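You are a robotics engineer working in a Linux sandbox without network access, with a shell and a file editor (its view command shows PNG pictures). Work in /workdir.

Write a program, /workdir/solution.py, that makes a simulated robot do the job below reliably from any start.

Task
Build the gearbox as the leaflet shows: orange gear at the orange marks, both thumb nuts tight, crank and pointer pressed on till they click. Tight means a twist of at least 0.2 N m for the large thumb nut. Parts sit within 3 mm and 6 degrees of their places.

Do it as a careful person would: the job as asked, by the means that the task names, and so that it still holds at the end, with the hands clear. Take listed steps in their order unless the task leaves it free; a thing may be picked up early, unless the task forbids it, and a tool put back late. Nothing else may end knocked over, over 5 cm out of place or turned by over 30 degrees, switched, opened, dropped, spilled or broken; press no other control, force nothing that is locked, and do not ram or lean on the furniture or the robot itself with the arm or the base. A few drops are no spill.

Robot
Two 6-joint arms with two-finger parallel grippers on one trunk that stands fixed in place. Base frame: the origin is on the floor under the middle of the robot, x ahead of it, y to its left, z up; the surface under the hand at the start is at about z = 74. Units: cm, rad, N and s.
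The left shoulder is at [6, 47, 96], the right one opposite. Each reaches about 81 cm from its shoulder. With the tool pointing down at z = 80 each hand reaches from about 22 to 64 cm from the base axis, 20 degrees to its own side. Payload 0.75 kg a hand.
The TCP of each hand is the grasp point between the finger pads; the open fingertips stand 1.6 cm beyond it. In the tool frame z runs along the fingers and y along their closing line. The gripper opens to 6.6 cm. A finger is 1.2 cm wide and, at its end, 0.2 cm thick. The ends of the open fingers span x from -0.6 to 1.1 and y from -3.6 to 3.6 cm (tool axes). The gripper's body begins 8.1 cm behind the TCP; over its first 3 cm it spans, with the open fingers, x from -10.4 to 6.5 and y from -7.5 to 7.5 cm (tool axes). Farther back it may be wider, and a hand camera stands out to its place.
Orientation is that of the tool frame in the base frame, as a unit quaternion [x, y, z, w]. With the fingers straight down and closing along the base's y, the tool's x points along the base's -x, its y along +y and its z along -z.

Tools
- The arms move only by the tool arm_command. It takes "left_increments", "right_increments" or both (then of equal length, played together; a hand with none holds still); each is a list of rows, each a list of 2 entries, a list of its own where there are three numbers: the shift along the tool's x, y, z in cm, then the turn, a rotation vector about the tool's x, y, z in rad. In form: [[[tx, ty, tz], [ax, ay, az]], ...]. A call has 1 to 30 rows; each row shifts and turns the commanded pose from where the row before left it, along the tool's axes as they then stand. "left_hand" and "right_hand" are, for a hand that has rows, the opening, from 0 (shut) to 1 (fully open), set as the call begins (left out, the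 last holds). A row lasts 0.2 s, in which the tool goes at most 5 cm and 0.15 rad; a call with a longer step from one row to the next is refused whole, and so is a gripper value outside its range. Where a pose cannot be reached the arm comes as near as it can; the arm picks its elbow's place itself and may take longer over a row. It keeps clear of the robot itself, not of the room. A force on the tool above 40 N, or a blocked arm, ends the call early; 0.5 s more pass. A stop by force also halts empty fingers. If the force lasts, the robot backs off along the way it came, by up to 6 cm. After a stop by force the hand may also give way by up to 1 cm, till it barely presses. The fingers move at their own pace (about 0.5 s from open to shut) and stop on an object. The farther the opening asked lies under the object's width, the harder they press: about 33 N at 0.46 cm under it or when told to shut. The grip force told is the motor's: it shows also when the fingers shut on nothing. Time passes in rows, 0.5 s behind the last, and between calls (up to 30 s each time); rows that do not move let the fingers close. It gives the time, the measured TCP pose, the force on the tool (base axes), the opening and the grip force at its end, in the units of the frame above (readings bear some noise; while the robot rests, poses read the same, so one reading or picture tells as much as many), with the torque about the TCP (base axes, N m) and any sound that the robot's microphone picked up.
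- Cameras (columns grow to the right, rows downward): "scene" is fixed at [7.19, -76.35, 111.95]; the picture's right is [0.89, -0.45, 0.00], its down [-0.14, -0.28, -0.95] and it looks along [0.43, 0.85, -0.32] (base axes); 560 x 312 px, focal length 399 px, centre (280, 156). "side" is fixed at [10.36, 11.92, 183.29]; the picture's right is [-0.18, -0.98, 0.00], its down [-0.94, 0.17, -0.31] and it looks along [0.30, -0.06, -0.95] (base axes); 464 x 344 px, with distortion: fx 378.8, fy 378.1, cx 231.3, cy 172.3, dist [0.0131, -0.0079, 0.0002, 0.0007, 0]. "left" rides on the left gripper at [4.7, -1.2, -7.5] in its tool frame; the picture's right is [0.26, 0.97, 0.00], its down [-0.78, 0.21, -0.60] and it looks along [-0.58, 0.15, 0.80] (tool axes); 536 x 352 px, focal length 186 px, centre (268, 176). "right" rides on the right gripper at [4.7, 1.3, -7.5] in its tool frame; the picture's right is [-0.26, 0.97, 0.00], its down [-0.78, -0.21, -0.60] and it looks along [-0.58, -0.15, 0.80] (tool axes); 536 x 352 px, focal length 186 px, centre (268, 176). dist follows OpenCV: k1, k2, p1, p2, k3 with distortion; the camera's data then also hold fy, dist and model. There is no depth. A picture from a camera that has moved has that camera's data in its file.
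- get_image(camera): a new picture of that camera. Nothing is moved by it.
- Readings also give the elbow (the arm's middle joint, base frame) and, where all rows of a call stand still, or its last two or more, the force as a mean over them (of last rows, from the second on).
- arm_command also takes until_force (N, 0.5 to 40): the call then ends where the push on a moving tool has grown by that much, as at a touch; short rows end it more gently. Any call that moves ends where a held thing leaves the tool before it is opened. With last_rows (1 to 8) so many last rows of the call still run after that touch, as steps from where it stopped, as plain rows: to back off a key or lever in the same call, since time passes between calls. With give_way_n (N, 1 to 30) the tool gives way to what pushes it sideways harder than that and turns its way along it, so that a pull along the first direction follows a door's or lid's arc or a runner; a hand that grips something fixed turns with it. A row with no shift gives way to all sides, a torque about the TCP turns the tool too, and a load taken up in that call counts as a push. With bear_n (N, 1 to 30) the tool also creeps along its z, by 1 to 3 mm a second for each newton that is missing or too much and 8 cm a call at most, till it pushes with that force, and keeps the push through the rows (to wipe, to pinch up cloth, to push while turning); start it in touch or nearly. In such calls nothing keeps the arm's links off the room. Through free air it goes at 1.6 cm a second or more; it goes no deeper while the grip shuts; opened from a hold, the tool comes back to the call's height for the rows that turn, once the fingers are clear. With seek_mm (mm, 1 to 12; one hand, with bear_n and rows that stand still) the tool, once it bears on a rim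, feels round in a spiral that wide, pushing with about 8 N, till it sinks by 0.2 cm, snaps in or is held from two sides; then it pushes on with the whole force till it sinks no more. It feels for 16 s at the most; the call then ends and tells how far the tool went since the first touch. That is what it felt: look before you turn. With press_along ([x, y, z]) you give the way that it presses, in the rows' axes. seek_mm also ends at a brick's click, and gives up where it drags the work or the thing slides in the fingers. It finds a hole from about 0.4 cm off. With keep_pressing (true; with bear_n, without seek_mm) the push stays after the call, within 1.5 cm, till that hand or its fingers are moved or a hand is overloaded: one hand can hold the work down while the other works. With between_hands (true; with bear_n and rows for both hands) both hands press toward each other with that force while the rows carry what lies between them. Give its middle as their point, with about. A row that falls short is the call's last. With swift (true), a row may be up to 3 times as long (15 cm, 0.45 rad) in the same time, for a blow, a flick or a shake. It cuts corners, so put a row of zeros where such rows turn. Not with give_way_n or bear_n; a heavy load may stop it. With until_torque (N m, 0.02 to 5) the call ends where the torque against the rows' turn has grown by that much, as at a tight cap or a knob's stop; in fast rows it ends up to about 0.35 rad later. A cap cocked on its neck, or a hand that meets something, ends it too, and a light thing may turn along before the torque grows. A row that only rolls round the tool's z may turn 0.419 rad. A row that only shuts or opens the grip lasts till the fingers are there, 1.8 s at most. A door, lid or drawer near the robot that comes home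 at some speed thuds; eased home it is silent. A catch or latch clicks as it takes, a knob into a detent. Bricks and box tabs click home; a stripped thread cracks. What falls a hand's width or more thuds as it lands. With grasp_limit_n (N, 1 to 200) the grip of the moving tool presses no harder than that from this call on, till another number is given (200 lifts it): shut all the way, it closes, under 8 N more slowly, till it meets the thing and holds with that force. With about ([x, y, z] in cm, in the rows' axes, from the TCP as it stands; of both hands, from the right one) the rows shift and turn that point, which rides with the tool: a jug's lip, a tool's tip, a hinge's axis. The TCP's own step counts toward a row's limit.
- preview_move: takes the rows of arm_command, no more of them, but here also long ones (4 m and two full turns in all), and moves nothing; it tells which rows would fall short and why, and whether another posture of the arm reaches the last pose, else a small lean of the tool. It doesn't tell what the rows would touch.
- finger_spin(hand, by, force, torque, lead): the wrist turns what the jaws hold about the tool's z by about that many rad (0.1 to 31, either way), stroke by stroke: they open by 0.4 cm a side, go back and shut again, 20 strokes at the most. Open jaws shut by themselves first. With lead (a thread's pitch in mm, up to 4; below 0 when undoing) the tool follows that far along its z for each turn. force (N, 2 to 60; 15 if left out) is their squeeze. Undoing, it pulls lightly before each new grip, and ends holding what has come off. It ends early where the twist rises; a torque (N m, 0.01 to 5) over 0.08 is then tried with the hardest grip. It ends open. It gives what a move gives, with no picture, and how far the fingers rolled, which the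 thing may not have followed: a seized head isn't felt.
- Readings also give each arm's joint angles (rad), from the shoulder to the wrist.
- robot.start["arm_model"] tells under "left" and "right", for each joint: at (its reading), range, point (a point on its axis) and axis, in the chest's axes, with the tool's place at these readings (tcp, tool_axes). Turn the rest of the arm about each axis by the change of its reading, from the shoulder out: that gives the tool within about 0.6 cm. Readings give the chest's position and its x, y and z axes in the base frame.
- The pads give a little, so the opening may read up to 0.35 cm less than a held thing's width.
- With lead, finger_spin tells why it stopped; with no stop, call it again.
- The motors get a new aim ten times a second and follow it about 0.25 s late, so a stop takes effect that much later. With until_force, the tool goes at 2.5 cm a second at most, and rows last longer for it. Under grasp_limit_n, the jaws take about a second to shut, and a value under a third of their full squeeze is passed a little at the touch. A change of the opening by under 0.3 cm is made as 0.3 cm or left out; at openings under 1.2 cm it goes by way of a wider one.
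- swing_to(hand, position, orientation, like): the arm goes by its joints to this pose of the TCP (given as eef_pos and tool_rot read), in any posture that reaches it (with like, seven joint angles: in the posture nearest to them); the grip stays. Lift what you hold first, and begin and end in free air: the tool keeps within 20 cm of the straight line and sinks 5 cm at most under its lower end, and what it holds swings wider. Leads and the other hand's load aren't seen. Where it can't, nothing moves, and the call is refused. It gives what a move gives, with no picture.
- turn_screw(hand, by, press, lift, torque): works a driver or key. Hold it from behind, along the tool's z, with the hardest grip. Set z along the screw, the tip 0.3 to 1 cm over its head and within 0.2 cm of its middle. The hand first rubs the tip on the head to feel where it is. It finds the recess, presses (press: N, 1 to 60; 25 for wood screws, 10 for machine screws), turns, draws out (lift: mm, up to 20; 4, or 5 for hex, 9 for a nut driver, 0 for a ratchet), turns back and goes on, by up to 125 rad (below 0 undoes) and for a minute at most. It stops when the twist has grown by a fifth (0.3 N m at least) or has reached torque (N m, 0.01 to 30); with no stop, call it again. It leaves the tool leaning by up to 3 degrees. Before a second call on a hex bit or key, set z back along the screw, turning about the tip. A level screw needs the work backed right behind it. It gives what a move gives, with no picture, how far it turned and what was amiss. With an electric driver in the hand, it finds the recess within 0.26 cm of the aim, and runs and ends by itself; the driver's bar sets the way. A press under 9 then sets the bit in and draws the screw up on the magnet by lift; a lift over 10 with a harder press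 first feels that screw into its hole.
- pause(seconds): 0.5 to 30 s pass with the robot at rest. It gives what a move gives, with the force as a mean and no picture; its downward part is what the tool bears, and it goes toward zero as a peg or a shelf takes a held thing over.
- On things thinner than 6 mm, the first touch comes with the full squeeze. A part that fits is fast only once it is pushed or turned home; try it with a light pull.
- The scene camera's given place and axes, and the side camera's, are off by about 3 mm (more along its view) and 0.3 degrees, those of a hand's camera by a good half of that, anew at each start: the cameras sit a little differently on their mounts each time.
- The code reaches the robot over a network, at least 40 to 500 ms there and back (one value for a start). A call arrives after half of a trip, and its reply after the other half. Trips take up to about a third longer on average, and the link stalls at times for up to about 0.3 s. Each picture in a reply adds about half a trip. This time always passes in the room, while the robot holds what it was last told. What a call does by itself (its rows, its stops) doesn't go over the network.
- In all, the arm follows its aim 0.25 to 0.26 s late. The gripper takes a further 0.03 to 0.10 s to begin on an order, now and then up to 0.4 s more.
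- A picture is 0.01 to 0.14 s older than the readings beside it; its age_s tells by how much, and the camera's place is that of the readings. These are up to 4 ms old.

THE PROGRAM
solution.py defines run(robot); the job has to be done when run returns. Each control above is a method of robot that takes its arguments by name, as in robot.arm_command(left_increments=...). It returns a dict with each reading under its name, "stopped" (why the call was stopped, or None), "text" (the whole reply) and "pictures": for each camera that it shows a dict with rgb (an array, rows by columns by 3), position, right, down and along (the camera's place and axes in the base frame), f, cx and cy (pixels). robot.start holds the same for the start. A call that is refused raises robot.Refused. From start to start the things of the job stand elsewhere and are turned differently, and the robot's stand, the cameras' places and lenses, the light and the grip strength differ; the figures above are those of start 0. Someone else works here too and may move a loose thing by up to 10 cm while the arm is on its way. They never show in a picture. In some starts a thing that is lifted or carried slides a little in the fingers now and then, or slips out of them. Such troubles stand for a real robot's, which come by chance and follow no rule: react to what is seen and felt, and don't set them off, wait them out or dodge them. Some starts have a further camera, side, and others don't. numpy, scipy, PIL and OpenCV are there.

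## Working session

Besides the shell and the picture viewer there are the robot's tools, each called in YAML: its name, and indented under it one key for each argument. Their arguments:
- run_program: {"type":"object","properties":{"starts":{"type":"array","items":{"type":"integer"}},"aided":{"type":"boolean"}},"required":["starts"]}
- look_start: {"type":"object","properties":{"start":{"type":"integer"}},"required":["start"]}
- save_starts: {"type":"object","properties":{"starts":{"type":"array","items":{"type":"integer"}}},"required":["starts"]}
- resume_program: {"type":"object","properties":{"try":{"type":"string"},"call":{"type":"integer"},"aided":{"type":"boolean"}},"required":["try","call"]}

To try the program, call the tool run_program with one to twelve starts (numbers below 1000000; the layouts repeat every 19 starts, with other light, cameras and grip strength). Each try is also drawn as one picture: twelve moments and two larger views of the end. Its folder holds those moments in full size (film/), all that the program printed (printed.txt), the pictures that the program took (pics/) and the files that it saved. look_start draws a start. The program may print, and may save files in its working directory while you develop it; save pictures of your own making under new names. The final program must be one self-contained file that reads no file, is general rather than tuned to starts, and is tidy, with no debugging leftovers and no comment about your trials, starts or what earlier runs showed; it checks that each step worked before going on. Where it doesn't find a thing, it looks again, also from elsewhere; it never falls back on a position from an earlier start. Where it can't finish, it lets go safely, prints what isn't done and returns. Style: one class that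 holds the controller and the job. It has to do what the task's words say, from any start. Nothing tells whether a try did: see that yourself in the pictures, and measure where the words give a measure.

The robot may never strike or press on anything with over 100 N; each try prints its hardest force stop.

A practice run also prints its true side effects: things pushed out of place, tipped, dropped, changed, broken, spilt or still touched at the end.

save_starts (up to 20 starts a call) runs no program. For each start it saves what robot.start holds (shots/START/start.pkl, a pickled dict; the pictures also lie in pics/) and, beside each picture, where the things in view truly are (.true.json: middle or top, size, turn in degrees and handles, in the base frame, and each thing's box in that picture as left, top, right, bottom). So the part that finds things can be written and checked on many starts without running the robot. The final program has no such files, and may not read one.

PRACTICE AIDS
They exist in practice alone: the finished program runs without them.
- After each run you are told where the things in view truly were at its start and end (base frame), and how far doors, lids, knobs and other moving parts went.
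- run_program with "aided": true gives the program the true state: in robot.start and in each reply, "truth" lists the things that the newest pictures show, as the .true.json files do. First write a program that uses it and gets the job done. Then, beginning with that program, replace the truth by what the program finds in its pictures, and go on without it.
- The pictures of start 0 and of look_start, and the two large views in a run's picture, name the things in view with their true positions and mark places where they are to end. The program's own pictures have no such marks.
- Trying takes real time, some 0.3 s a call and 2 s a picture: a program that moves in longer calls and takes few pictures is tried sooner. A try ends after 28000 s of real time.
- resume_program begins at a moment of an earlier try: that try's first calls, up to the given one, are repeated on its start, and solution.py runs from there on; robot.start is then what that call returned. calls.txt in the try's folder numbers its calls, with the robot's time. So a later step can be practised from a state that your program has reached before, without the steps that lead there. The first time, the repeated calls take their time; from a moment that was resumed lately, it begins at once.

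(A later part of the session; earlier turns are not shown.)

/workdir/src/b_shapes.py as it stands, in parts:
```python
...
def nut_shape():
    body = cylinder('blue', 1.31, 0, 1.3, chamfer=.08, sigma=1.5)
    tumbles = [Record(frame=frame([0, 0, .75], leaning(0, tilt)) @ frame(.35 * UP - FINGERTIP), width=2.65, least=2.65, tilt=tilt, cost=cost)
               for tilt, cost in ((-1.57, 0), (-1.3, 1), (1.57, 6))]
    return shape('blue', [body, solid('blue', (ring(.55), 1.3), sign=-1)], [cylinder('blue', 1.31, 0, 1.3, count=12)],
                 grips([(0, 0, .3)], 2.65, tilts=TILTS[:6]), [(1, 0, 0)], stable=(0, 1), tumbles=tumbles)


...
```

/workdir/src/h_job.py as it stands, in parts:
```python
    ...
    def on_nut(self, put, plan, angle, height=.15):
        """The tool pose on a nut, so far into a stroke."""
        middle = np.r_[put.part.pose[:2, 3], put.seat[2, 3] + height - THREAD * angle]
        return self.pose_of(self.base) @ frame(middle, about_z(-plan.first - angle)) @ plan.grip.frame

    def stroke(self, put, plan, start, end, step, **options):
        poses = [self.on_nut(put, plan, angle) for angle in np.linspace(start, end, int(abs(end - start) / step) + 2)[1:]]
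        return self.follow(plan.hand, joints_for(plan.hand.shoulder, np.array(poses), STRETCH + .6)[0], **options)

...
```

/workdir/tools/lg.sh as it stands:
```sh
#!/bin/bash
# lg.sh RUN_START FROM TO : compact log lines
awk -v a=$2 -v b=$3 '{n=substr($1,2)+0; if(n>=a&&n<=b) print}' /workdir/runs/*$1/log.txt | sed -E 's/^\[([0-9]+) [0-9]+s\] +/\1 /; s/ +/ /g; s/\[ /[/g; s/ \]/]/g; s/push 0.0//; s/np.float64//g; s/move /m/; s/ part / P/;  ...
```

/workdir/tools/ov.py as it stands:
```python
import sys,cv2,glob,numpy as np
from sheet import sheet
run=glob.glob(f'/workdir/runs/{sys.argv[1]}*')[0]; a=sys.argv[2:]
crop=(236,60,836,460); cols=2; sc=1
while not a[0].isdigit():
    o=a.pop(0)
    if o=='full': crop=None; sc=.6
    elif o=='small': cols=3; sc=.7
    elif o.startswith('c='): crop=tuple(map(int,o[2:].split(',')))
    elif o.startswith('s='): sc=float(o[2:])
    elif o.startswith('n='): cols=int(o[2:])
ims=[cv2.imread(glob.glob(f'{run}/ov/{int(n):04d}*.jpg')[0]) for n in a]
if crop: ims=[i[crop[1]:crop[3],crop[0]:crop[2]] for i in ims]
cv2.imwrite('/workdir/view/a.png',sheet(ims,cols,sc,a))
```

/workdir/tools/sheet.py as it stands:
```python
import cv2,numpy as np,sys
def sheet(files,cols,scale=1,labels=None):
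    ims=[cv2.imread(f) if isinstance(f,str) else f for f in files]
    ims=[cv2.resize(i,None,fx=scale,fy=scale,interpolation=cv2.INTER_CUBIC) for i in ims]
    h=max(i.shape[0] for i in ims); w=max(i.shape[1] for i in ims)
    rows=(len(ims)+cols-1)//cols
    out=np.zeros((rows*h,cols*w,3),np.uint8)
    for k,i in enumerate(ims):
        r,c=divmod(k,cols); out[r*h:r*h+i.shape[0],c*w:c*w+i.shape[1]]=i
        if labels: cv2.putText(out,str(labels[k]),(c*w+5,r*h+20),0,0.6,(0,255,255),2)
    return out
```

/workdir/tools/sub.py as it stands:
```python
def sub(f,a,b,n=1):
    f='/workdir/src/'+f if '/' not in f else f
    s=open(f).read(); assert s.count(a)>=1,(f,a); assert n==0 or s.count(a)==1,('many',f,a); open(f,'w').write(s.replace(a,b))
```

```bash
cd /workdir/tools; ./lg.sh 043_start149 385 432 190; cat ../runs/043_start149/printed.txt | tail -5; ls ../runs/043_start149
```

```text
385 look l brid:0.7
385 strokes left [0 200 200]
386 ml n=22 e[1 0.3 -0] F [-0 -1 2]  
387 look l 
388 ml n=5 e[0.5 0.7 -0.9] F [1 1 1]  
389 look l 
390 NUTH 0.06 0.94
391 ml n=26 e[0.2 -1.8 0.4] F [4 -3 0] push 1.5 tip [-10.09 -0.26 8.47] twist 0.05 open 2.53 grip 33.3
393 ml n=25 e[0.5 0.9 -0.6] F [3 -3 -1]  
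394 look l 
395 ml n=2 e[0.9 0.5 -0.5] F [4 -2 -1]  
396 look l 
397 NUTH -0.01 0.95
398 ml n=26 e[0.4 -2.3 0.8] F [4 -2 2] push 1.5 tip [-10.05 -0.25 8.52] twist 0.11 open 2.53 grip 33.2
400 ml n=25 e[0.8 0.2 -0.1] F [4 -3 -2]  
401 look l 
402 ml n=2 e[1.1 0.9 -0.8] F [4 -2 -1]  
403 look l 
404 NUTH 0.03 0.92
405 ml n=26 e[-0.4 -2.1 0.3] F [3 -1 1] push 1.5 tip [-10.02 -0.32 8.5] twist 0.06 open 2.53 grip 32.9
407 ml n=25 e[0.6 0 -0.4] F [4 -2 -1]  
408 look l 
409 ml n=2 e[0.1 -0 -0.4] F [4 -2 -1]  
410 look l 
411 NUTH -0.0 0.94
412 ml n=26 e[0.1 -1.5 0.8] F [4 -2 0] push 1.5 tip [-10.08 -0.25 8.51] twist 0.04 open 2.53 grip 33.4
414 ml n=25 e[-0.1 0.1 -0.4] F [4 -3 -1]  
415 look l 
416 ml n=2 e[-0.6 0.3 0.5] F [4 -2 -2]  
417 look l 
418 NUTH 0.05 0.96
419 ml n=26 e[-0.9 -2.2 0.4] F [4 -3 1] push 1.5 tip [-10.1 -0.38 8.48] twist 0.07 open 2.49 grip 33.0
421 ml n=25 e[-2.6 -3.9 -0.5] F [0 -4 -2]  
422 look l base:0.0 brid:0.2 thum:0.0
422 LOSE thumb nut
422 PRINT Setback: the thumb nut is not where it was; trying again.
423 ml n=4 e[0.1 -0.2 -1.5] F [-0 0 -3]  
424 ml n=12 e[0.1 -0.2 -1.4] F [3 -2 -0]  
425 look l base:0.1 brid:0.1
426 ml n=13 e[0.5 -0.1 -1.5] F [-4 4 -1]  
427 look l base:0.0 brid:0.1
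428 ml n=5 e[0.9 0.4 0.8] F [-0 1 -2]  
429 BASEMOVED [6.86 2.66] 27.7 0.9887640449438202
430 ml n=14 e[-0.7 -0.2 -0.9] F [3 -3 -0]  
431 look l gree:0.1 brid:0.5
432 ml n=16 e[-1.1 -0.3 -0.8] F [2 -1 -1]  
[] calls 119 cpu 22 missing [] leaflet True
Setback: the bridge slipped out of the fingers; trying again.
Setback: the thumb nut is not where it was; trying again.
Setback: the thumb nut did not take the thread that way up; trying again.
calls.txt
film
film.png
insp
log.txt
ov
pics
printed.txt
s0.pkl
s10.pkl
s11.pkl
s16.pkl
s9.pkl
solution.py
survey.pkl
```

```bash
cd /workdir/tools; sed -n '415,424p' ../runs/043_start149/calls.txt | cut -c1-220; python ov.py 043_start149 full 403 410 417 422 2>&1 | tail -2
```

```text
415 886.5 s get_image
416 888.0 s arm_command
417 888.4 s get_image
418 889.9 s arm_command
419 896.8 s arm_command
420 898.3 s arm_command
421 904.3 s arm_command
422 904.6 s get_image
423 906.7 s arm_command
424 911.1 s arm_command
```

View /workdir/view/a.png

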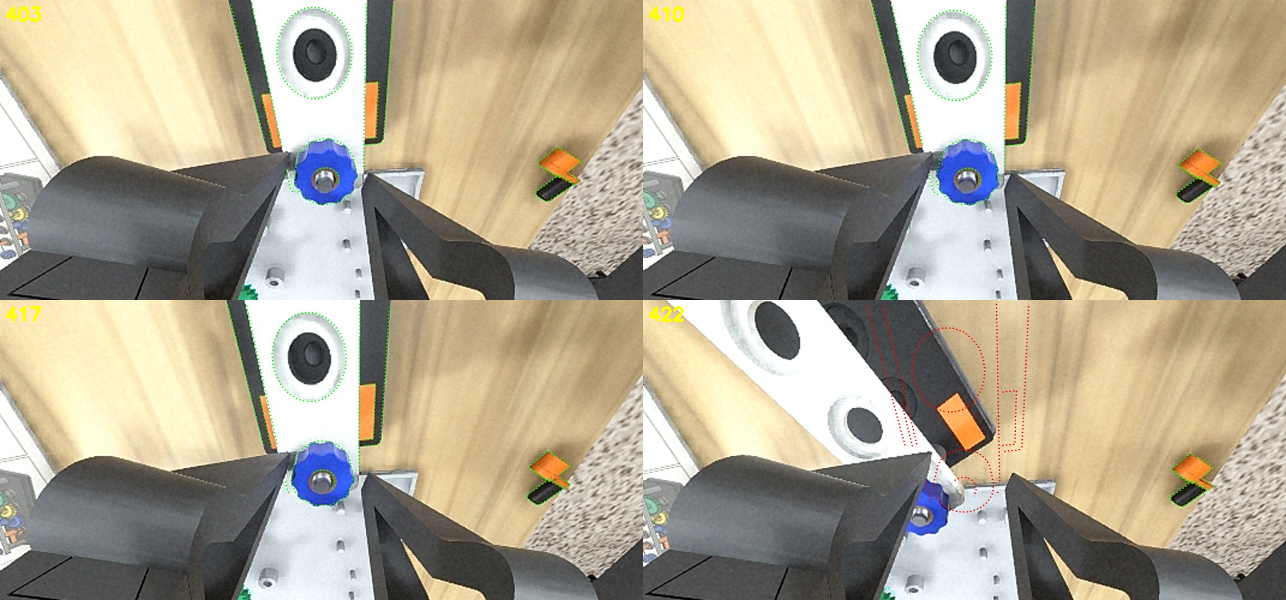

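```bash
cd /workdir/runs; grep -H BASEMOVED */log.txt | cut -c1-120 | tail -30; for d in 043_start149; do grep -c . $d/calls.txt; done
```

```text
037_start87/log.txt:[18 33s] BASEMOVED [-1.72  1.49] -0.9 0.8111111111111111
037_start95/log.txt:[158 352s] BASEMOVED [2.01 0.94] -3.9 1.0
039_start106/log.txt:[18 31s] BASEMOVED [-0.86  3.08] -0.7 0.9161290322580645
040_start125/log.txt:[16 28s] BASEMOVED [1.59 1.01] -1.1 0.6486486486486487
040_start125/log.txt:[24 41s] BASEMOVED [-2.51  0.84] 4.4 0.7680412371134021
041_start144/log.txt:[18 34s] BASEMOVED [-0.39  2.77] 3.3 0.8461538461538461
041_start144/log.txt:[56 110s] BASEMOVED [-0.01 -0.03] -0.0 0.9764705882352941
041_start144/log.txt:[60 116s] BASEMOVED [-0.03 -0.03] -0.0 0.9649122807017544
043_start149/log.txt:[429 918s] BASEMOVED [6.86 2.66] 27.7 0.9887640449438202
642
```

```bash
cd /workdir/src; cat d_motion.py; grep -n "part.found" *.py
```

```text
    # ------------------------------------------------------------ moving

    def call(self, tool, **arguments):
        self.reply = getattr(self.robot, tool)(**arguments)
        for hand in self.hands:
            self.read(hand, self.reply)
        self.clicked |= any(sound in str(self.reply.get('heard')) for sound in ('click', 'snap'))
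        return self.reply

    def sync(self, hand):
        """Sets the commanded pose outright, in free air, so that it is known again."""
        try:
            reply = self.call('swing_to', hand=hand.name, position=hand.command[:3, 3].tolist(),
                              orientation=Rotation.from_matrix(hand.command[:3, :3]).as_quat().tolist(),
                              like=list(self.reply[f'{hand.name}_joint angles']))
            hand.synced = not reply['stopped']
        except self.robot.Refused:
            hand.synced = False

    def send(self, hand, poses, opening=None, **options):
        """Plays the poses as the hand's commands, in rows rounded as the robot takes them.

        True if all were played. After a stop the commanded poses of both hands are no longer known exactly.
        """
        rows = []
        for pose in poses:
            step = inverse(hand.command) @ pose
            count = int(max(np.linalg.norm(step[:3, 3]) / 4.8, np.linalg.norm(turn_vector(step[:3, :3])) / .145)) + 1
            for left in range(count, 0, -1):
                step = inverse(hand.command) @ pose
                shift, vector = (step[:3, 3] / left).round(2), (turn_vector(step[:3, :3]) / left).round(4)
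                rows.append([shift.tolist(), vector.tolist()])
                hand.command = hand.command @ frame(shift, turn(vector))
        if opening is not None:
            options[f'{hand.name}_hand'] = min(1., opening / WIDEST)
        hand.parked = False
        for first in range(0, len(rows), 30):
            reply = self.call('arm_command', **{f'{hand.name}_increments': rows[first:first + 30]}, **options)
            if reply['stopped'] or 'out of reach' in reply['text']:
                for either in self.hands:
                    either.command = links(either.shoulder, either.joints - sag(either.shoulder, either.joints, NO_PUSH))[0]
                    either.synced = False
                if hand.held and 'left the tool' in (reply['stopped'] or ''):
                    self.dropped(hand)
                return False
        return True

    def follow(self, hand, path, opening=None, push=NO_PUSH, free=False, **options):
        """Leads the joints along true joint angles, each command ahead by its joint's sag and friction.

        The fingertips' push (N) changes to the new one on the way.
        From moves through free air, what the model of the joints misses is learnt, and a command gone astray is noticed.
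        """
        path = np.array(path) - hand.error[:6] - hand.error[6:]
        mark, way = hand.joints - sag(hand.shoulder, hand.joints, hand.push), np.zeros(6)
        poses = [] if opening is None else [hand.command]
        for row, q in enumerate(path):
            bend = sag(hand.shoulder, q, hand.push + (push - hand.push) * (row + 1) / len(path))
            aim = q - bend
            moved = np.abs(aim - mark) > 7e-4
            way[moved], mark[moved] = np.sign(aim - mark)[moved], aim[moved]
            poses.append(links(hand.shoulder, aim - hand.bias + way * (FRICTION + LOAD_FRICTION * np.abs(bend)))[0])
        done = self.send(hand, poses, opening, **options)
        if done and free and hand.synced and not hand.push.any():
            hand.bias += .06 * np.clip(hand.joints - path[-1], -.005, .005) * np.abs(way)
            miss = inverse(links(hand.shoulder, path[-1])[0]) @ links(hand.shoulder, hand.joints)[0]
            hand.synced = np.linalg.norm(miss[:3, 3]) < .8 and np.linalg.norm(turn_vector(miss[:3, :3])) < .028
        hand.push = push * done
        return done

    def lean(self, hand, push, rows=4):
        """Changes the fingertips' push where they are."""
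        return self.follow(hand, [hand.joints + hand.error[:6] + hand.error[6:]] * rows, push=push)

    def give(self, hand):
        """How far the fingertips yield to a push on something below them, in cm for each newton."""
        bent = [links(hand.shoulder, hand.joints + sag(hand.shoulder, hand.joints, push))[0] for push in (-UP, NO_PUSH)]
        return apply(bent[0], FINGERTIP)[2] - apply(bent[1], FINGERTIP)[2]

    def line(self, hand, start, goal, speed, about=np.zeros(3)):
        """Joint angles, one set a row, that take a point on the tool straight from one pose to another."""
        vector = turn_vector(goal[:3, :3] @ start[:3, :3].T)
        first, last = apply(start, about), apply(goal, about)
        count = int(max(np.linalg.norm(last - first), 18 * np.linalg.norm(vector)) / (.2 * speed) * 1.3) + 2
        poses = []
        for share in np.sin(np.arange(1, count + 1) / count * np.pi / 2):
            rot = turn(vector * share) @ start[:3, :3]
            poses.append(frame(first + share * (last - first) - rot @ about, rot))
        return list(joints_for(hand.shoulder, np.array(poses), STRETCH + .6)[0])

    def move(self, hand, goal, speed=5., **options):
        return self.follow(hand, self.line(hand, self.pose_of(hand), goal, speed), **options)

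    def rise(self, hand, height, speed=4.):
        return self.move(hand, shifted(self.pose_of(hand), height * UP), speed)

    def set_jaws(self, hand, opening, **options):
        self.send(hand, [hand.command], opening, **options)

    def clear_pose(self, hand, pose):
        """The pose, raised over all that stands on the table and drawn back from the leaflet."""
        points = np.vstack([FINGERTIP] + [part.points for part in HAND_BODY[:3]])
        if hand.held:
            points = np.vstack([points, apply(hand.held.pose, hand.held.shape.points)])
        floor = TABLE + (12.8 if self.pointer.seat is None else 15.)
        pose = shifted(pose, UP * max(0, floor - apply(pose, points)[:, 2].min()))
        if self.leaflet is not None:
            along, up, out = apply(inverse(self.leaflet) @ pose, points).T
            beside = np.maximum(np.abs(along) - LEAFLET[0] / 2 - 2, 0) + np.maximum(up - LEAFLET[1] - 2, 0)
            pose = shifted(pose, self.leaflet[:3, 2] * max(0, (3 - 2 * beside - out).max()))
        return pose

    def travel(self, hand, goal, opening=None, tries=2):
        """Goes up, across and down to the goal, with the other arm out of the way."""
        for other in self.hands:
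            if other is not hand and not other.parked and abs(goal[1, 3]) < 40:
                self.park(other)
        start = self.pose_of(hand)
        top, end = self.clear_pose(hand, start), self.clear_pose(hand, goal)
        path = self.line(hand, start, shifted(start, UP * (top[2, 3] - start[2, 3])), 12.) if top[2, 3] > start[2, 3] + .1 else []
        if path and (not hand.synced or opening is not None and abs(opening - hand.opening) > .5):
            if not self.follow(hand, path):
                return False
            path = []
        if not hand.synced:
            self.sync(hand)
        first, last = (joints_for(hand.shoulder, pose, STRETCH)[0] for pose in (top, end))
        count = int(np.max(np.abs(last - first) / [.06, .07, .09, .11, .11, .13]) * 1.2) + 2
        for share in np.arange(1, count + 1) / count:
            pose = links(hand.shoulder, first + (last - first) * (share - .4 * np.sin(2 * np.pi * share) / np.pi))[0]
            path.append(joints_for(hand.shoulder, self.clear_pose(hand, pose), STRETCH)[0])
        done = self.follow(hand, path + self.line(hand, end, goal, 10.), opening, free=True)
        return done if hand.synced or not done or tries == 1 else self.travel(hand, goal, opening, tries - 1)

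    def park(self, hand):
        hand.parked = self.travel(hand, frame([hand.shoulder[0] + 24, hand.side * 44, TABLE + 24], leaning(-.15 * hand.side, 0)))

    def viewing(self, hand, target, distance, heading=0., tilt=0.):
        """A tool pose that has the target in the clear part of the picture, from a heading beside the arm's own."""
        x, y = (target - hand.shoulder)[:2]
        poses, leans = [], np.arange(-.45, .95, .05)
        for lean in leans:
            rot = leaning(math.atan2(y, x) + heading * hand.side, lean)
            sight = rot @ hand.camera.pose[:3, :3] @ [0, -.4, .92]
            poses.append(frame(target - distance * sight - rot @ hand.camera.pose[:3, 3], rot))
        q, reach = joints_for(hand.shoulder, np.array(poses))
        awkward = np.maximum(np.abs(reach - 44) - 13, 0) + 20 * np.maximum(q[:, 4] - 2, 0)
        return poses[np.argmin(awkward + np.abs(leans - tilt))]
c_core.py:47:def apart(found, distance):
e_find.py:316:            part.found = one
```

```bash
cd /workdir/tools; cp -r ../src ../src_bak_2015; python - <<'E'
from sub import sub
sub('h_job.py','''        poses = [self.on_nut(put, plan, angle) for angle in np.linspace(start, end, int(abs(end - start) / step) + 2)[1:]]
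''','''        """Turns the hand about a nut; on the way back it keeps higher, clear of the bridge."""
        poses = [self.on_nut(put, plan, start + share * (end - start), .15 + (end < start) * min(.4, 2 * share, 2 - 2 * share))
                 for share in np.linspace(0, 1, int(abs(end - start) / step) + 2)[1:]]
''')
sub('b_shapes.py','((-1.57, 0), (-1.3, 1), (1.57, 6))','((-1.57, 0), (-1.3, 1), (1.57, 6), (-1., 8), (-.7, 10))')
E
cat ../src/a_geo.py
```

```text
import math
from itertools import product
from types import SimpleNamespace as Record

import cv2
import numpy as np
from scipy.linalg import block_diag
from scipy.spatial import ConvexHull
from scipy.spatial.transform import Rotation

cv2.setNumThreads(1)
UP = np.array([0., 0., 1.])
DOWN = np.diag([-1., 1., -1.])
TABLE = 74.


# ---------------------------------------------------------------- frames

def turn(vector):
    """Rotation matrix of a rotation vector."""
    return cv2.Rodrigues(np.asarray(vector, float).reshape(3))[0]


def turn_vector(rot):
    return Rotation.from_matrix(rot).as_rotvec()


def about_y(angle):
    c, s = math.cos(angle), math.sin(angle)
    return np.array([[c, 0, s], [0, 1, 0], [-s, 0, c]])


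def about_z(angle):
    c, s = math.cos(angle), math.sin(angle)
    return np.array([[c, -s, 0], [s, c, 0], [0, 0, 1]])


def unit(vector):
    return vector / np.linalg.norm(vector, axis=-1, keepdims=True)


def aligning(start, end):
    """The shortest rotation that takes one unit vector to another."""
    axis = np.cross(start, end)
    size = np.linalg.norm(axis)
    return turn(axis / size * math.atan2(size, start @ end) if size > 1e-9 else [0, math.pi * (start @ end < 0), 0])


def frame(place=(0, 0, 0), rot=None):
    out = np.eye(4)
    out[:3, 3] = place
    if rot is not None:
        out[:3, :3] = rot
    return out


def inverse(f):
    return frame(-f[:3, :3].T @ f[:3, 3], f[:3, :3].T)


def apply(f, points):
    return np.asarray(points) @ f[:3, :3].T + f[:3, 3]


def shifted(f, by):
    return frame(f[:3, 3] + by, f[:3, :3])


def shifted_all(frames, height):
    return np.array([shifted(f, height * UP) for f in frames])


def spun(f, angle):
    return frame(f[:3, 3], f[:3, :3] @ about_z(angle))


def turned(f, vector, about):
    """A frame turned by a rotation vector about a point."""
    rot = turn(vector)
    return frame(about + rot @ (f[:3, 3] - about), rot @ f[:3, :3])


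def lever(place, rot):
    """Maps a shift and a turn about a place, in the axes rot, to a twist about the origin."""
    return np.block([[rot, np.cross(np.eye(3), place) @ rot], [np.zeros((3, 3)), rot]])


def tilt_of(f):
    return math.acos(min(1., max(-1., f[2, 2])))


def ramp(value, low, high):
    return np.clip((value - low) / (high - low), 0, 1)


def select(record, keep):
    return Record(**{name: value[keep] for name, value in vars(record).items()})


# ---------------------------------------------------------------- arm

UPPER_ARM, ELBOW_BEND, FOREARM, WRIST = math.hypot(30, 6), math.atan2(6, 30), 30., 20.
STRETCH = 59.4
STIFFNESS = np.array([4300., 26500., 22700., 1040., 3700., 1040.])
FRICTION, LOAD_FRICTION = np.array([5.6, 4.4, 2.7, 1.4, 1., 4.7]) / 1000, .43
FINGERTIP = np.array([.36, 0., 1.61])


def links(shoulder, q):
    """The tool's frame, and a point on the axis and the axis of each joint."""
    upper = about_z(q[0]) @ about_y(q[1])
    elbow = shoulder + upper @ [6., 0., 30.]
    fore = upper @ about_y(q[2])
    wrist = elbow + fore[:, 2] * FOREARM
    hand = fore @ about_z(q[3]) @ about_y(q[4])
    return (frame(wrist + hand[:, 2] * WRIST, hand @ about_z(q[5])),
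            np.array([shoulder, shoulder, elbow, wrist, wrist, wrist]),
            np.array([UP, upper[:, 1], upper[:, 1], fore[:, 2], hand[:, 1], hand[:, 2]]))


def joints_for(shoulder, pose, stretch=UPPER_ARM + FOREARM - 1e-6):
    """Joint angles for one or many tool poses, with the wrist drawn in where it is too far, and the wrist's distance."""
    x, y, z = np.moveaxis(pose[..., :3, 3] - WRIST * pose[..., :3, 2] - shoulder, -1, 0)
    distance = np.sqrt(x ** 2 + y ** 2 + z ** 2)
    drawn = np.minimum(distance, stretch)
    bend = np.arccos(np.clip((drawn ** 2 - UPPER_ARM ** 2 - FOREARM ** 2) / (2 * UPPER_ARM * FOREARM), -1, 1))
    lean = np.arccos(np.clip(z / drawn, -1, 1)) - np.arctan2(FOREARM * np.sin(bend), UPPER_ARM + FOREARM * np.cos(bend))
    heading = np.arctan2(y, x)
    c, s, cos, sin = (f(angle)[..., None] for angle in (heading, lean + bend) for f in (np.cos, np.sin))
    outward, across = c * pose[..., 0, :3] + s * pose[..., 1, :3], c * pose[..., 1, :3] - s * pose[..., 0, :3]
    under, along = cos * outward - sin * pose[..., 2, :3], sin * outward + cos * pose[..., 2, :3]
    return np.stack([heading, lean - ELBOW_BEND, bend + ELBOW_BEND, np.arctan2(across[..., 2], under[..., 2]),
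                     np.arccos(np.clip(along[..., 2], -1, 1)), np.arctan2(along[..., 1], -along[..., 0])], -1), distance


def sag(shoulder, q, push):
    """How far the arm's weight and a push of the fingertips bend each joint away from its command."""
    tool, points, axes = links(shoulder, q)
    torque = np.zeros((6, 3))
    for point, force, carriers in ((points[2], -7.4 * UP, 2), (points[3], -8 * UP, 3), (apply(tool, FINGERTIP), -.5 * UP - push, 6)):
        torque[:carriers] += np.cross(point - points[:carriers], force)
    return (torque * axes).sum(1) / STIFFNESS


def leaning(heading, tilt):
    """The tool's orientation with level closing line, the fingers leaning toward a heading."""
    return about_z(heading) @ about_y(-tilt) @ DOWN


# ---------------------------------------------------------------- solids

def ring(radius, centre=(0, 0), count=24):
    angle = np.arange(count) * 2 * np.pi / count
    radius = radius * (1 + np.pi ** 2 / (3 * count ** 2))
    return np.add(centre, radius * np.c_[np.cos(angle), np.sin(angle)])


def rectangle(left, right, near, far):
    return np.array([[left, near], [right, near], [right, far], [left, far]], float)


def rounded(half_length, half_width, radius):
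    """A rectangle with round corners and further points along its long sides."""
    corner = ring(radius, count=16)
    corners = corner + np.sign(corner + 1e-9) * [half_length - radius, half_width - radius]
    sides = [[x, y] for x in np.linspace(-.8, .8, 9) * half_length for y in (-half_width, half_width)]
    return np.vstack([corners, sides])


def solid(colour, *layers, sign=1, sigma=1., shows=None):
    """Convex hull of outlines, each given as (points, height); a single one is a flat patch.

    Its edge is looked for in the map of its colour (sign -1: it has less of it than what lies around),
    and trusted to sigma, one number or one for each layer. It may show another colour than that.
    """
    points = np.vstack([np.c_[outline, np.full(len(outline), z)] for outline, z in layers])
    sigmas = np.repeat(np.broadcast_to(sigma, len(layers)), [len(outline) for outline, _ in layers])
    flat = len(layers) == 1
    planes = None if flat else np.unique(ConvexHull(points).equations.round(4), axis=0)
    return Record(points=points, planes=planes, colour=colour, sign=sign, sigmas=sigmas, flat=flat,
                  shows=shows or (colour if sign > 0 else None))


def cylinder(colour, radius, low, high, centre=(0, 0), chamfer=0., count=24, **more):
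    layers = [(ring(radius, centre, count), low + chamfer), (ring(radius, centre, count), high - chamfer)]
    layers += [(ring(radius - chamfer, centre, count), z) for z in (low, high) if chamfer]
    return solid(colour, *layers, **more)


def prism(colour, outline, low, high, **more):
    return solid(colour, (outline, low), (outline, high), **more)


def depth_in(part, points):
    """How far the points lie outside a solid, at the least; below zero inside."""
    return (points @ part.planes[:, :3].T + part.planes[:, 3]).max(1)


def cloud(solids, spacing):
    """Points spread over the surfaces of solids."""
    found = []
    for part in solids:
        for a, b, c in part.points[ConvexHull(part.points).simplices]:
            count = int(max(np.linalg.norm(b - a), np.linalg.norm(c - a), np.linalg.norm(c - b)) / spacing * 1.5) + 1
            u, v = np.array([(i, j) for i in range(count + 1) for j in range(count + 1 - i)]).T / count
            found.append(a + np.outer(u, b - a) + np.outer(v, c - a))
    found = np.vstack(found)
    found = found[np.argsort(-np.linalg.norm(found - found.mean(0), axis=1))]
    return found[np.unique(np.round(found / spacing), axis=0, return_index=True)[1]]


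def hidden(solids, eye, points, margin):
    """Which of the points lie behind one of the solids, seen from the eye (all in the solids' frame)."""
    out = np.zeros(len(points), bool)
    rays = points - eye
    for part in solids:
        slope = rays @ part.planes[:, :3].T + 1e-12
        cross = (margin - part.planes[:, 3] - part.planes[:, :3] @ eye) / slope
        enter = np.where(slope < 0, cross, 0).max(1)
        out |= (enter < np.minimum(np.where(slope > 0, cross, 1).min(1), .975)) & (enter > 0)
    return out


# ---------------------------------------------------------------- pictures

WOOD = np.array([210., 181., 131.])
REDNESS = np.array([1, -.5, -.5])
COLOURS = (None, 'orange', 'yellow', 'green', 'blue', 'red', 'seal', 'dark', 'white')


def wood_gain(rgb):
    """Gains per channel that bring the table top in a picture to its standard colour."""
    pixels = rgb[::3, ::3].reshape(-1, 3).astype(float) + 4
    x, y = np.log(pixels[:, 0] / pixels[:, 1]), np.log(pixels[:, 1] / pixels[:, 2])
    wood = (x > .03) & (x < .35) & (y > .18) & (y < .6) & (pixels[:, 0] > 110) & (pixels[:, 0] < 256)
    return (WOOD + 4) / np.median(pixels[wood], axis=0) if wood.sum() > 400 else None


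def colour_maps(rgb):
    """For each colour a picture that is higher on things of that colour than around them."""
    r, g, b = cv2.split(cv2.log(cv2.GaussianBlur(rgb, (0, 0), .8) + 6))
    x, y = r - g, g - b
    lit = ramp(np.maximum(r, np.maximum(g, b)), 3.3, 3.7)
    return {
        'orange': lit * ramp(x, .17, .47) * ramp(y - .35 * x, .08, .25),
        'yellow': lit * ramp(y, .5, .85) * ramp(x, .42, .3) * ramp(x, -.35, -.2),
        'green': lit * ramp(x, -.08, -.45) * ramp(y, -.15, .05),
        'blue': lit * ramp(y, -.15, -.6) * ramp(x, .25, .1),
        'red': lit * ramp(x, .35, .75) * ramp(y - .35 * x, .15, -.05) * ramp(y, -.3, -.18),
        'seal': lit * ramp(x - np.abs(y), .03, .3),
        'dark': -1.2 * r,
        'slate': -1.2 * r + .6 * ramp(r - b, .4, .15),
        'white': 2.5 * b,
    }


def colour_masks(view):
    """For each colour, and for wood and for pale grey, the pixels that have it, by one or more thresholds."""
    r, g, b = cv2.split(cv2.GaussianBlur(view.rgb, (0, 0), .8) + 6)
    x, y = np.log(r / g), np.log(g / b)
    grey, dull = ((np.hypot(x, y) < most) | (np.maximum(r, np.maximum(g, b)) < 45) for most in (.22, .45))
    masks = {colour: [view.maps[colour] > level for level in (.5, .22)] for colour in COLOURS[1:7]}
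    masks['grey'], masks['dull'] = [grey], [dull]
    masks['dark'] = [grey & (g < 105), grey & (g < 130), dull & (g < 80), dull & (g < 110)]
    masks['white'] = [grey & (b > level) for level in (222, 200, 240)]
    clipped = r > .96 * r.max()
    masks['wood'] = [(.045 - .12 * clipped < x) & (x < .245) & (np.abs(y - .33) < .15 + .03 * clipped) & (r > 80)]
    masks['pale'] = [(np.hypot(x, y - .03) < .15) & (g > 115)]
    return masks


def project(view, points):
    """Pixels of points that are given in the camera's frame."""
    return view.f * points[:, :2] / np.maximum(points[:, 2:], .05) + view.centre


def pick(picture, pixels, outside=None):
    pixels = pixels.astype(np.float32)
    border = cv2.BORDER_REPLICATE if outside is None else cv2.BORDER_CONSTANT
    return cv2.remap(picture, pixels[..., 0], pixels[..., 1], cv2.INTER_LINEAR, borderMode=border, borderValue=outside or 0)


def hull(view, points):
    """The corners of a convex thing's outline: their numbers and their pixels."""
    ahead = np.flatnonzero(points[:, 2] > .8)
    if len(ahead) < 3:
        return ahead[:0], np.zeros((0, 2))
    pixels = project(view, points[ahead])
    order = cv2.convexHull(pixels.astype(np.float32), returnPoints=False)[:, 0]
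    return ahead[order], pixels[order]


def fill(mask, pixels, value=255):
    if len(pixels) > 2:
        cv2.fillConvexPoly(mask, np.round(np.clip(pixels, -2e4, 2e4) * 8).astype(np.int32), value, shift=3)


def paint(view, solids, to_camera, size, corner=0., zoom=1.):
    """Draws solids into a window of the picture; each pixel holds the number of its colour."""
    out = np.zeros(size, np.uint8)
    placed = [(part, apply(to_camera, part.points)) for part in solids]
    for part, seen in sorted(placed, key=lambda item: 0 if item[0].flat else -np.linalg.norm(item[1].mean(0))):
        if not (part.flat and to_camera[:3, 2] @ seen[0] > 0):
            fill(out, (hull(view, seen)[1] - corner + .5) * zoom - .5, COLOURS.index(part.shows))
    return out


def middle_of(mask):
    moments = cv2.moments(mask.astype(np.float32))
    return np.array([moments['m10'], moments['m01']]) / (moments['m00'] + 1e-9)


def grown(mask, pixels):
    return cv2.dilate(mask.astype(np.uint8), np.ones((2 * pixels + 1,) * 2, np.uint8)) > 0


def filled(mask, convex):
    """A patch without its holes, or its convex hull."""
    contours = cv2.findContours(mask.astype(np.uint8), cv2.RETR_EXTERNAL, cv2.CHAIN_APPROX_SIMPLE)[0]
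    contours = [cv2.convexHull(np.vstack(contours))] if convex else contours
    return cv2.drawContours(np.zeros(mask.shape, np.uint8), contours, -1, 1, -1) > 0


def climb(score, pose, moves, sizes=(1, .5, .25)):
    """Tries the moves, each a function of a pose and a size, for as long as they raise the score."""
    best = score(pose)
    for size in sizes:
        for _ in range(5):
            before = best
            for move in moves:
                for sign in (1, -1):
                    trial = move(pose, sign * size)
                    value = score(trial)
                    if value > best:
                        best, pose = value, trial
                        break
            if best < before + .003:
                break
    return best, pose


def outline(view, solids, to_camera, step=3.):
    """Points on the outline of a thing, in its own frame, with their normals in the picture."""
    shapes, filled, rows = [], {}, []
    for part in solids:
        seen = apply(to_camera, part.points)
        order, pixels = hull(view, seen)
        if len(order) > 2 and not (part.flat and to_camera[:3, 2] @ seen[0] > 0):
            shapes.append((part, order, pixels, seen[:, 2]))
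            if not part.flat:
                fill(filled.setdefault(part.colour, np.zeros(view.free.shape, np.uint8)), pixels)
    for part, order, pixels, depth in shapes:
        after = np.roll(order, -1)
        side = np.roll(pixels, -1, 0) - pixels
        length = np.hypot(*side.T) + 1e-9
        ends = np.cumsum(length)
        at = np.arange(step / 2, min(ends[-1], 6000), step)
        k = np.searchsorted(ends, at)
        share = 1 - (ends[k] - at) / length[k]
        first, second = order[k], after[k]
        weight = share * depth[first] / (share * depth[first] + (1 - share) * depth[second])
        pixel = pixels[k] + share[:, None] * side[k]
        normal = side[k][:, ::-1] * [1, -1] / length[k][:, None]
        sigma = np.maximum(part.sigmas[first], part.sigmas[second])
        keep = (pixel > 3).all(1) & (pixel < np.array(view.free.shape[::-1]) - 4).all(1) & np.isfinite(sigma)
        if keep.any():
            keep &= pick(view.free, pixel[None])[0] > 200
            if not part.flat:
                keep &= pick(filled[part.colour], (pixel + 1.8 * normal)[None])[0] < 100
            points = part.points[first] + weight[:, None] * (part.points[second] - part.points[first])
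            rows.append((points[keep], part.sign * normal[keep], np.full(keep.sum(), part.colour), sigma[keep]))
    rows.append((np.zeros((0, 3)), np.zeros((0, 2)), np.zeros(0, str), np.zeros(0)))
    return Record(**dict(zip(('points', 'normals', 'colours', 'sigmas'), map(np.concatenate, zip(*rows)))))


def find_edges(view, pixels, normals, colours, reach):
    """How far along its normal each point's edge lies, and how clear it is."""
    offsets = np.arange(-reach - 4, reach + 5.)
    lines = pixels[:, None] + offsets[None, :, None] * normals[:, None]
    level = np.zeros(lines.shape[:2], np.float32)
    for colour in set(colours):
        mine = colours == colour
        level[mine] = pick(view.maps[colour], lines[mine])
    score = (level[:, 2:-6] + level[:, 3:-5] - level[:, 5:-3] - level[:, 6:-2]) / 2
    free = pick(view.free, lines) > 200
    score = (np.minimum(score, .6) + .05 * score) * (free[:, 4:-4] & free[:, 2:-6] & free[:, 6:-2])
    best = np.argmax(score * np.exp(-.5 * (offsets[4:-4] / reach) ** 2), 1)
    clear, coarse = score[np.arange(len(pixels)), best], offsets[4:-4][best]
    fine = np.arange(-3, 3.1, .5)
    lines = pixels[:, None] + (coarse[:, None] + fine)[..., None] * normals[:, None]
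    along = normals[:, None, ::-1] * [.7, -.7]
    rgb = pick(view.rgb, lines + along) + pick(view.rgb, lines - along)
    change = rgb[:, 1:4].sum(1) - rgb[:, -4:-1].sum(1)
    change[colours == 'seal'] = REDNESS
    slope = np.maximum(np.einsum('nkc,nc->nk', rgb[:, :-2] - rgb[:, 2:], change), 0)
    slope = np.maximum(slope - .5 * slope.max(1, keepdims=True), 0) + 1e-9
    return coarse + slope @ fine[1:-1] / slope.sum(1), clear


def outline_match(view, samples, to_camera, reach):
    """The share of an outline that has a clear edge near it in the picture."""
    if len(samples.points) < 14:
        return 0.
    found, clear = find_edges(view, project(view, apply(to_camera, samples.points)), samples.normals, samples.colours, reach)
    return np.mean((clear > .14) * np.exp(-(1.4 * found / reach) ** 2))
```

```bash
cd /workdir/src; cat c_core.py
```

```text
# ---------------------------------------------------------------- the controller

JOINT_OFFSET = np.array([.015, .012, .014, .04, .022, .05])
JOINT_WANDER = np.array([.002, .002, .003, .006, .005, .006])
NO_PUSH = np.zeros(3)
REGRIP = 2.5
AREA = np.array([[17, -62], [90, 82]])
GRID = np.mgrid[AREA[0, 0]:AREA[1, 0], AREA[0, 1]:AREA[1, 1], TABLE:TABLE + 1].reshape(3, -1).T
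BASE_SHIFTS = np.array([frame([.4 * x, .4 * y, 0], about_z(.03 * angle)) for x, y, angle in product((0, -1, 1, -2, 2), repeat=3)])
BRIDGE_SHIFTS = np.array([frame([x, 0, 0]) for x in np.r_[0, np.arange(-3, 3.1, .3)]])
SIDES = ((.7, .3), (-.3, .3), (.2, 0), (1.1, .5))


def unseen(part, level=.4):
    """Whether the last picture should have shown a part and didn't."""
    return part.support is not None and part.support < level


def tool_for(target, held, like=None):
    """The tool pose that brings a part held so to the target; with like, the part may spin to keep the tool so."""
    if like is None:
        return target @ inverse(held)
    rot = aligning(like @ held[:3, 2], target[:3, 2]) @ like
    return frame(target[:3, 3] - rot @ held[:3, 3], rot)


def cheapest_way(cost):
    """The cost and the (grip, place) pairs of the cheapest way from place 0 to place 1, in up to four grips."""
    reached, steps, best = np.r_[0, np.full(cost.shape[1] - 1, np.inf)], [], (np.inf, [])
    for count in range(4):
        taken = reached + cost
        put = taken.min(1)[:, None] + cost + REGRIP * (count > 0)
        steps.append((taken.argmin(1), put.argmin(0)))
        reached = put.min(0)
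        if reached[1] < best[0]:
            way, place = [], 1
            for source, by in reversed(steps):
                way = [(by[place], source[by[place]]), (by[place], place)] + way
                place = source[by[place]]
            best = reached[1], way
        reached[:2] = np.inf
    return best


def apart(found, distance):
    """Those of the findings that don't lie near an earlier one."""
    return [one for k, one in enumerate(found) if all(np.linalg.norm((one.centre - other.centre)[:2]) > distance for other in found[:k])]


class Setback(Exception):
    """Something went wrong that another attempt may put right."""


class Unfinished(Exception):
    """A step could not be done."""


class GearboxBuilder:
    """Builds the gearbox with two soft arms.

    One Kalman filter holds the poses of all parts, the errors of the joints and the mounts of the hand cameras.
    Every picture corrects it by the parts' outlines, and every move is aimed with it.
    """

    def __init__(self, robot):
        self.robot = robot
        self.cov = np.zeros((0, 0))
        self.things = []
        self.hands = [self.new_hand(name) for name in ('left', 'right')]
        self.base = self.new_part('base', base_shape())
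        bearing, sleeve, nut = bearing_shape(), sleeve_shape(), nut_shape()
        self.gears = [self.new_part(f'{colour} gear', gear_shape(colour, *more)) for colour, *more in (
            ('orange', 10, 1.68, 9.3, False), ('blue', 22, 1.74, 7.7, True),
            ('yellow', 22, 2.74, 7.7, True), ('green', 22, 3.74, 9.3, False))]
        self.pointer = self.new_part('pointer', pointer_shape())
        self.crank = self.new_part('crank', crank_shape())
        self.sleeves = [self.new_part('sleeve', sleeve) for _ in STUDS]
        self.bridge = self.new_part('bridge', bridge_shape())
        self.nuts = [self.new_part('thumb nut', nut) for _ in STUDS]
        self.bearings = [self.new_part('bearing', bearing) for _ in range(8)]
        self.parts = [thing for thing in self.things if thing.shape]
        self.leaflet = None
        self.wood, self.paper = np.zeros((2, len(GRID)))
        self.reply = robot.start
        self.clicked = False
        self.takes, self.shunned, self.doubts = [], [], []

    # ------------------------------------------------------------ what is known

    def new_thing(self, name, sigmas, **more):
        at = slice(len(self.cov), len(self.cov) + len(sigmas))
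        self.cov = block_diag(self.cov, np.diag(np.square(sigmas)))
        self.things.append(Record(**{'name': name, 'at': at, 'parent': None, 'pose': None, 'shape': None, **more}))
        return self.things[-1]

    def new_part(self, name, kind):
        return self.new_thing(name, np.zeros(6), shape=kind, seat=None, support=None, last=None)

    def new_hand(self, name):
        start = self.robot.start
        shoulder = np.add(start['arm_model'][name]['point'][1], np.round(start['chest position'], 1))
        hand = self.new_thing(name, np.r_[JOINT_OFFSET, JOINT_WANDER], shoulder=shoulder, side=np.sign(shoulder[1]),
                              error=np.zeros(12), held=None, joints=None, gain=np.ones(3), bias=np.zeros(6), push=NO_PUSH, synced=False, parked=False)
        self.read(hand, start)
        hand.command = links(shoulder, hand.joints)[0]
        picture = start['pictures'][name]
        axes = Rotation.from_matrix(np.array([picture[key] for key in ('right', 'down', 'along')]).T).as_matrix()
        hand.camera = self.new_thing('camera', [.15, .15, .2, .004, .004, .004], parent=hand,
                                     pose=inverse(hand.command) @ frame(picture['position'], axes))
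        return hand

    def read(self, hand, reply):
        pose = frame(reply[f'{hand.name}_eef_pos'], Rotation.from_quat(reply[f'{hand.name}_tool_rot']).as_matrix())
        self.set_joints(hand, joints_for(hand.shoulder, pose)[0])
        hand.opening = reply[f'{hand.name}_opening']
        hand.force = np.array(reply.get(f'{hand.name}_mean force', reply[f'{hand.name}_wrist_force']))
        hand.twist = reply[f'{hand.name}_torque'][2]

    def set_joints(self, hand, joints):
        """The joints' passing errors fade as the arm moves on."""
        if hand.joints is not None:
            kept = math.exp(-np.linalg.norm(joints - hand.joints))
            at = slice(hand.at.start + 6, hand.at.stop)
            hand.error[6:] *= kept
            self.cov[at] *= kept
            self.cov[:, at] *= kept
            self.cov[at, at] += np.diag(JOINT_WANDER ** 2 * (1 - kept ** 2))
        hand.joints = joints

    def pose_of(self, thing):
        if hasattr(thing, 'joints'):
            return links(thing.shoulder, thing.joints + thing.error[:6] + thing.error[6:])[0]
        return thing.pose if thing.parent is None else self.pose_of(thing.parent) @ thing.pose

    def jacobian(self, thing):
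        """The twist of a thing about the origin for a change of each number in the filter."""
        if thing is None:
            return np.zeros((6, len(self.cov)))
        out = self.jacobian(thing.parent)
        if hasattr(thing, 'joints'):
            _, points, axes = links(thing.shoulder, thing.joints + thing.error[:6] + thing.error[6:])
            out[:, thing.at] = np.tile(np.c_[np.cross(points, axes), axes].T, 2)
        elif thing.at is not None:
            axes = np.eye(3) if thing.parent is None else self.pose_of(thing.parent)[:3, :3]
            out[:, thing.at] = lever(self.pose_of(thing)[:3, 3], axes)
        return out

    def change(self, step):
        for thing in self.things:
            part = step[thing.at]
            if hasattr(thing, 'joints'):
                thing.error += part
            elif thing.pose is not None and part.any():
                thing.pose = frame(thing.pose[:3, 3] + part[:3], turn(part[3:]) @ thing.pose[:3, :3])

    def loosen(self, thing, sigmas, about=None):
        """Allows for a thing having shifted, and turned about a point, by about so much, in its parent's frame."""
        spread = lever(np.zeros(3) if about is None else about - thing.pose[:3, 3], np.eye(3)) * sigmas
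        self.cov[thing.at, thing.at] += spread @ spread.T

    def assume(self, thing, pose, sigmas, parent=None):
        """Forgets what was known of a thing and takes it to be at a pose in its parent's frame."""
        thing.pose, thing.parent = pose, parent
        self.cov[thing.at] = self.cov[:, thing.at] = 0
        self.loosen(thing, sigmas)

    def attach(self, thing, parent, sigmas):
        """From now on the thing rides with this parent."""
        pose = self.pose_of(thing)
        carrier = np.eye(4) if parent is None else self.pose_of(parent)
        rows = np.linalg.solve(lever(pose[:3, 3], carrier[:3, :3]), self.jacobian(thing) - self.jacobian(parent))
        self.cov[thing.at] = rows @ self.cov
        self.cov[:, thing.at] = self.cov @ rows.T
        thing.pose, thing.parent = inverse(carrier) @ pose, parent
        self.loosen(thing, sigmas)

    def pin(self, thing, other, pose, sigmas, axes):
        """Takes as measured that a thing stands to another as it would at this pose; the sigmas are in the given axes."""
        now = self.pose_of(thing)
        rows = np.linalg.solve(lever(now[:3, 3], axes), self.jacobian(thing) - self.jacobian(other))
        miss = np.r_[(pose - now)[:3, 3] @ axes, turn_vector(pose[:3, :3] @ now[:3, :3].T) @ axes]
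        gain = self.cov @ rows.T @ np.linalg.inv(rows @ self.cov @ rows.T + np.diag(np.square(sigmas)))
        self.change(gain @ miss)
        self.cov -= gain @ rows @ self.cov

    # ------------------------------------------------------------ seeing

    def photograph(self, hand):
        picture = self.robot.get_image(camera=hand.name)['pictures'][hand.name]
        rgb = picture['rgb'][:int(picture['cy'] + .4 * picture['f'])]
        gain = wood_gain(rgb)
        if gain is not None:
            hand.gain = gain
        view = Record(hand=hand, joints=hand.joints, camera=self.pose_of(hand.camera), rgb=(rgb * hand.gain).astype(np.float32),
                      f=picture['f'], centre=np.array([picture['cx'], picture['cy']]) - .5)
        view.maps = colour_maps(view.rgb)
        view.masks = colour_masks(view)
        covered = np.zeros(rgb.shape[:2], np.uint8)
        for part in finger(-1, hand.opening) + finger(1, hand.opening):
            fill(covered, hull(view, apply(inverse(hand.camera.pose), part.points))[1])
        view.free = 255 - cv2.dilate(covered, np.ones((7, 7), np.uint8))
        return view

    def in_view(self, view, farthest=45.):
        to_camera = inverse(view.camera)
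        found = []
        for part in self.parts:
            if part.pose is not None:
                centre = apply(to_camera @ self.pose_of(part), part.shape.centre)
                if -part.shape.radius < centre[2] and np.linalg.norm(centre) < farthest + part.shape.radius:
                    pixels = project(view, apply(to_camera @ self.pose_of(part), part.shape.points))
                    if (pixels.max(0) > 0).all() and (pixels.min(0) < view.free.shape[::-1]).all():
                        found.append(part)
        return found

    def visible_outline(self, view, thing, others):
        """A thing's outline, but for what other parts hide and what is dark before the dark base."""
        camera, pose = self.pose_of(view.hand.camera), self.pose_of(thing)
        samples = outline(view, thing.shape.edges, inverse(camera) @ pose)
        points, eye = apply(pose, samples.points), camera[:3, 3]
        rays = (points - eye) / np.linalg.norm(points - eye, axis=1)[:, None]
        keep = np.ones(len(points), bool)
        for other in others:
            to_other = inverse(self.pose_of(other))
            toward = apply(inverse(to_other), other.shape.centre) - eye
            near = toward @ toward - (rays @ toward) ** 2 < (other.shape.radius + .3) ** 2
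            solids = [part for part in other.shape.bulk if other is not thing or part.colour is None]
            if near.any() and (other is not thing or thing is self.base):
                keep[near] &= ~hidden(solids, apply(to_other, eye), apply(to_other, points[near]), .12)
            if other is self.base and thing is not self.base:
                keep &= ~(np.isin(samples.colours, ('dark', 'slate')) & hidden(solids[:1], apply(to_other, eye), apply(to_other, points + 40 * rays), .3))
        return select(samples, keep)

    def match_teeth(self, view, gear):
        """Spins a gear's model so that its teeth lie where the picture has them."""
        teeth = gear.shape.teeth
        angles = np.arange(8 * teeth.count) * np.pi / (4 * teeth.count)
        points = np.c_[ring(teeth.radius, count=len(angles)), np.full(len(angles), teeth.level)]
        pixels = project(view, apply(inverse(self.pose_of(view.hand.camera)) @ self.pose_of(gear), points))[None]
        free = (pick(view.free, pixels)[0] > 200) & (pixels[0] > 0).all(1)
        level = pick(view.maps[gear.shape.colour], pixels)[0]
        level = (level - sum(np.roll(level, k) for k in range(-4, 4)) / 8) * free
        wave = level @ np.exp(1j * teeth.count * angles)
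        if abs(wave) > 2:
            gear.pose = spun(gear.pose, np.angle(wave) / teeth.count)
            axis = gear.pose[:3, 2]
            self.cov[gear.at, gear.at][3:, 3:] += np.outer(axis, axis) * (.5 / teeth.count) ** 2

    def edge_rows(self, view, thing, samples, share, farthest=24):
        """How far the picture's edges lie from a thing's outline, and how a twist of the thing moves that."""
        camera = self.pose_of(view.hand.camera)
        points = apply(self.pose_of(thing), samples.points)
        seen = apply(inverse(camera), points)
        slope = np.c_[samples.normals, -(samples.normals * seen[:, :2]).sum(1) / seen[:, 2]]
        slope = view.f / seen[:, 2:] * slope @ camera[:3, :3].T
        rows = np.c_[slope, np.cross(points, slope)]
        relative = self.jacobian(thing) - self.jacobian(view.hand.camera)
        spread = np.sqrt(np.maximum(((rows @ (relative @ self.cov @ relative.T)) * rows).sum(1), 0))
        reach = int(max(3, share * min(2.5 * np.percentile(spread, 80), farthest)))
        found, clear = find_edges(view, project(view, seen), samples.normals, samples.colours, reach)
        return Record(rows=rows, relative=relative, found=found, clear=clear > .14, sigmas=samples.sigmas, reach=reach)

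    def correct(self, view, things, farthest=24):
        """Fits the things' outlines to the picture; each thing's support tells how much of its outline was found."""
        others, total, samples, gain = self.in_view(view), np.zeros(len(self.cov)), {}, None
        for thing in things:
            thing.support = None
        for stage, share in enumerate((1, .5, .25, .1, 0)):
            fits = []
            for thing in things:
                if stage in (0, 2):
                    if thing.shape.teeth:
                        self.match_teeth(view, thing)
                    samples[id(thing)] = self.visible_outline(view, thing, others)
                if len(samples[id(thing)].points) >= (40 if thing is self.base else 14):
                    fit = self.edge_rows(view, thing, samples[id(thing)], share, farthest)
                    if stage >= 3:
                        thing.support = np.mean(fit.clear & (np.abs(fit.found) < 1.2 + .3 * fit.sigmas))
                    if stage < 3 or thing.support > .4:
                        fits.append(fit)
            step, gain = self.solve(fits, total)
            self.change(step)
            total += step
        if gain is not None:
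            self.cov -= gain @ self.cov
            self.cov = (self.cov + self.cov.T) / 2
        view.camera = self.pose_of(view.hand.camera)

    def solve(self, fits, total):
        """One robust step of the filter, given how far it has gone from its prior, and the filter's gain."""
        if not fits:
            return -total, None
        relative = np.vstack([fit.relative for fit in fits])
        spread = self.cov @ relative.T
        step = np.zeros(len(total))
        for _ in range(3):
            weights, pulls = [], []
            for fit in fits:
                scale = fit.sigmas * max(.6, fit.reach / 4)
                miss = (fit.found - fit.rows @ (fit.relative @ step)) / scale
                weight = fit.clear / scale ** 2 / (1 + miss ** 2) / max(1, len(scale) / 30)
                swell = fit.rows.T @ weight / (weight.sum() + 1 / .25 ** 2)
                weights.append(fit.rows.T @ (fit.rows * weight[:, None]) - np.outer(swell, fit.rows.T @ weight))
                pulls.append(fit.rows.T @ (weight * fit.found) - swell * (weight @ fit.found))
            weight = block_diag(*weights)
            blend = spread @ np.linalg.inv(np.eye(len(weight)) + weight @ relative @ spread)
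            step = blend @ (np.concatenate(pulls) + weight @ relative @ total) - total
        return step, blend @ weight @ relative

    def fit_mount(self, hand):
        """Finds how the camera sits on the hand, from the fingertips against the brighter of two backgrounds."""
        view = self.photograph(hand)
        first = self.robot.start['pictures'][hand.name]['rgb'][:len(view.rgb)]
        view.rgb = np.maximum(view.rgb, first * hand.gain).astype(np.float32)
        view.maps, view.free = colour_maps(view.rgb), np.full_like(view.free, 255)
        tips, total = Record(parent=hand, pose=np.eye(4), at=None), np.zeros(len(self.cov))
        for share in (1.3, .7, .4, .2, 0):
            samples = outline(view, [finger(side, hand.opening)[0] for side in (-1, 1)], inverse(hand.camera.pose))
            step, gain = self.solve([self.edge_rows(view, tips, select(samples, samples.points[:, 2] > -.8), share)], total)
            self.change(step)
            total += step
        self.cov -= gain @ self.cov

    def refit(self, view, part, poses, margin=0.):
        """Starts the fit of a part's outline from the likeliest of some poses. True if that beats the first by a margin."""
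        others, scores = self.in_view(view), []
        for part.pose in poses:
            scores.append(outline_match(view, self.visible_outline(view, part, others), inverse(view.camera) @ self.pose_of(part), 7))
        best = np.argmax(scores) if max(scores) > scores[0] + margin else 0
        part.pose = poses[best]
        return best > 0

    def look(self, hand):
        """Corrects the filter by a new picture; the base and the bridge are sought farther off where they fit badly."""
        view = self.photograph(hand)
        self.cov[hand.at, hand.at][6:, 6:] += np.diag(np.square(.25 * JOINT_WANDER))
        for part in self.parts:
            part.support = None
        self.correct(view, self.in_view(view, 32.))
        for part, level, shifts, sigmas in ((self.base, .45, BASE_SHIFTS, [.2, .2, 0, 0, 0, .02]),
                                            (self.bridge, .7, BRIDGE_SHIFTS, [.2, .2, .2, 0, 0, .02])):
            if part.seat is None and unseen(part, level) and self.refit(view, part, part.pose @ shifts, .1):
                self.loosen(part, sigmas)
                self.correct(view, self.in_view(view, 32.))
        return view
```

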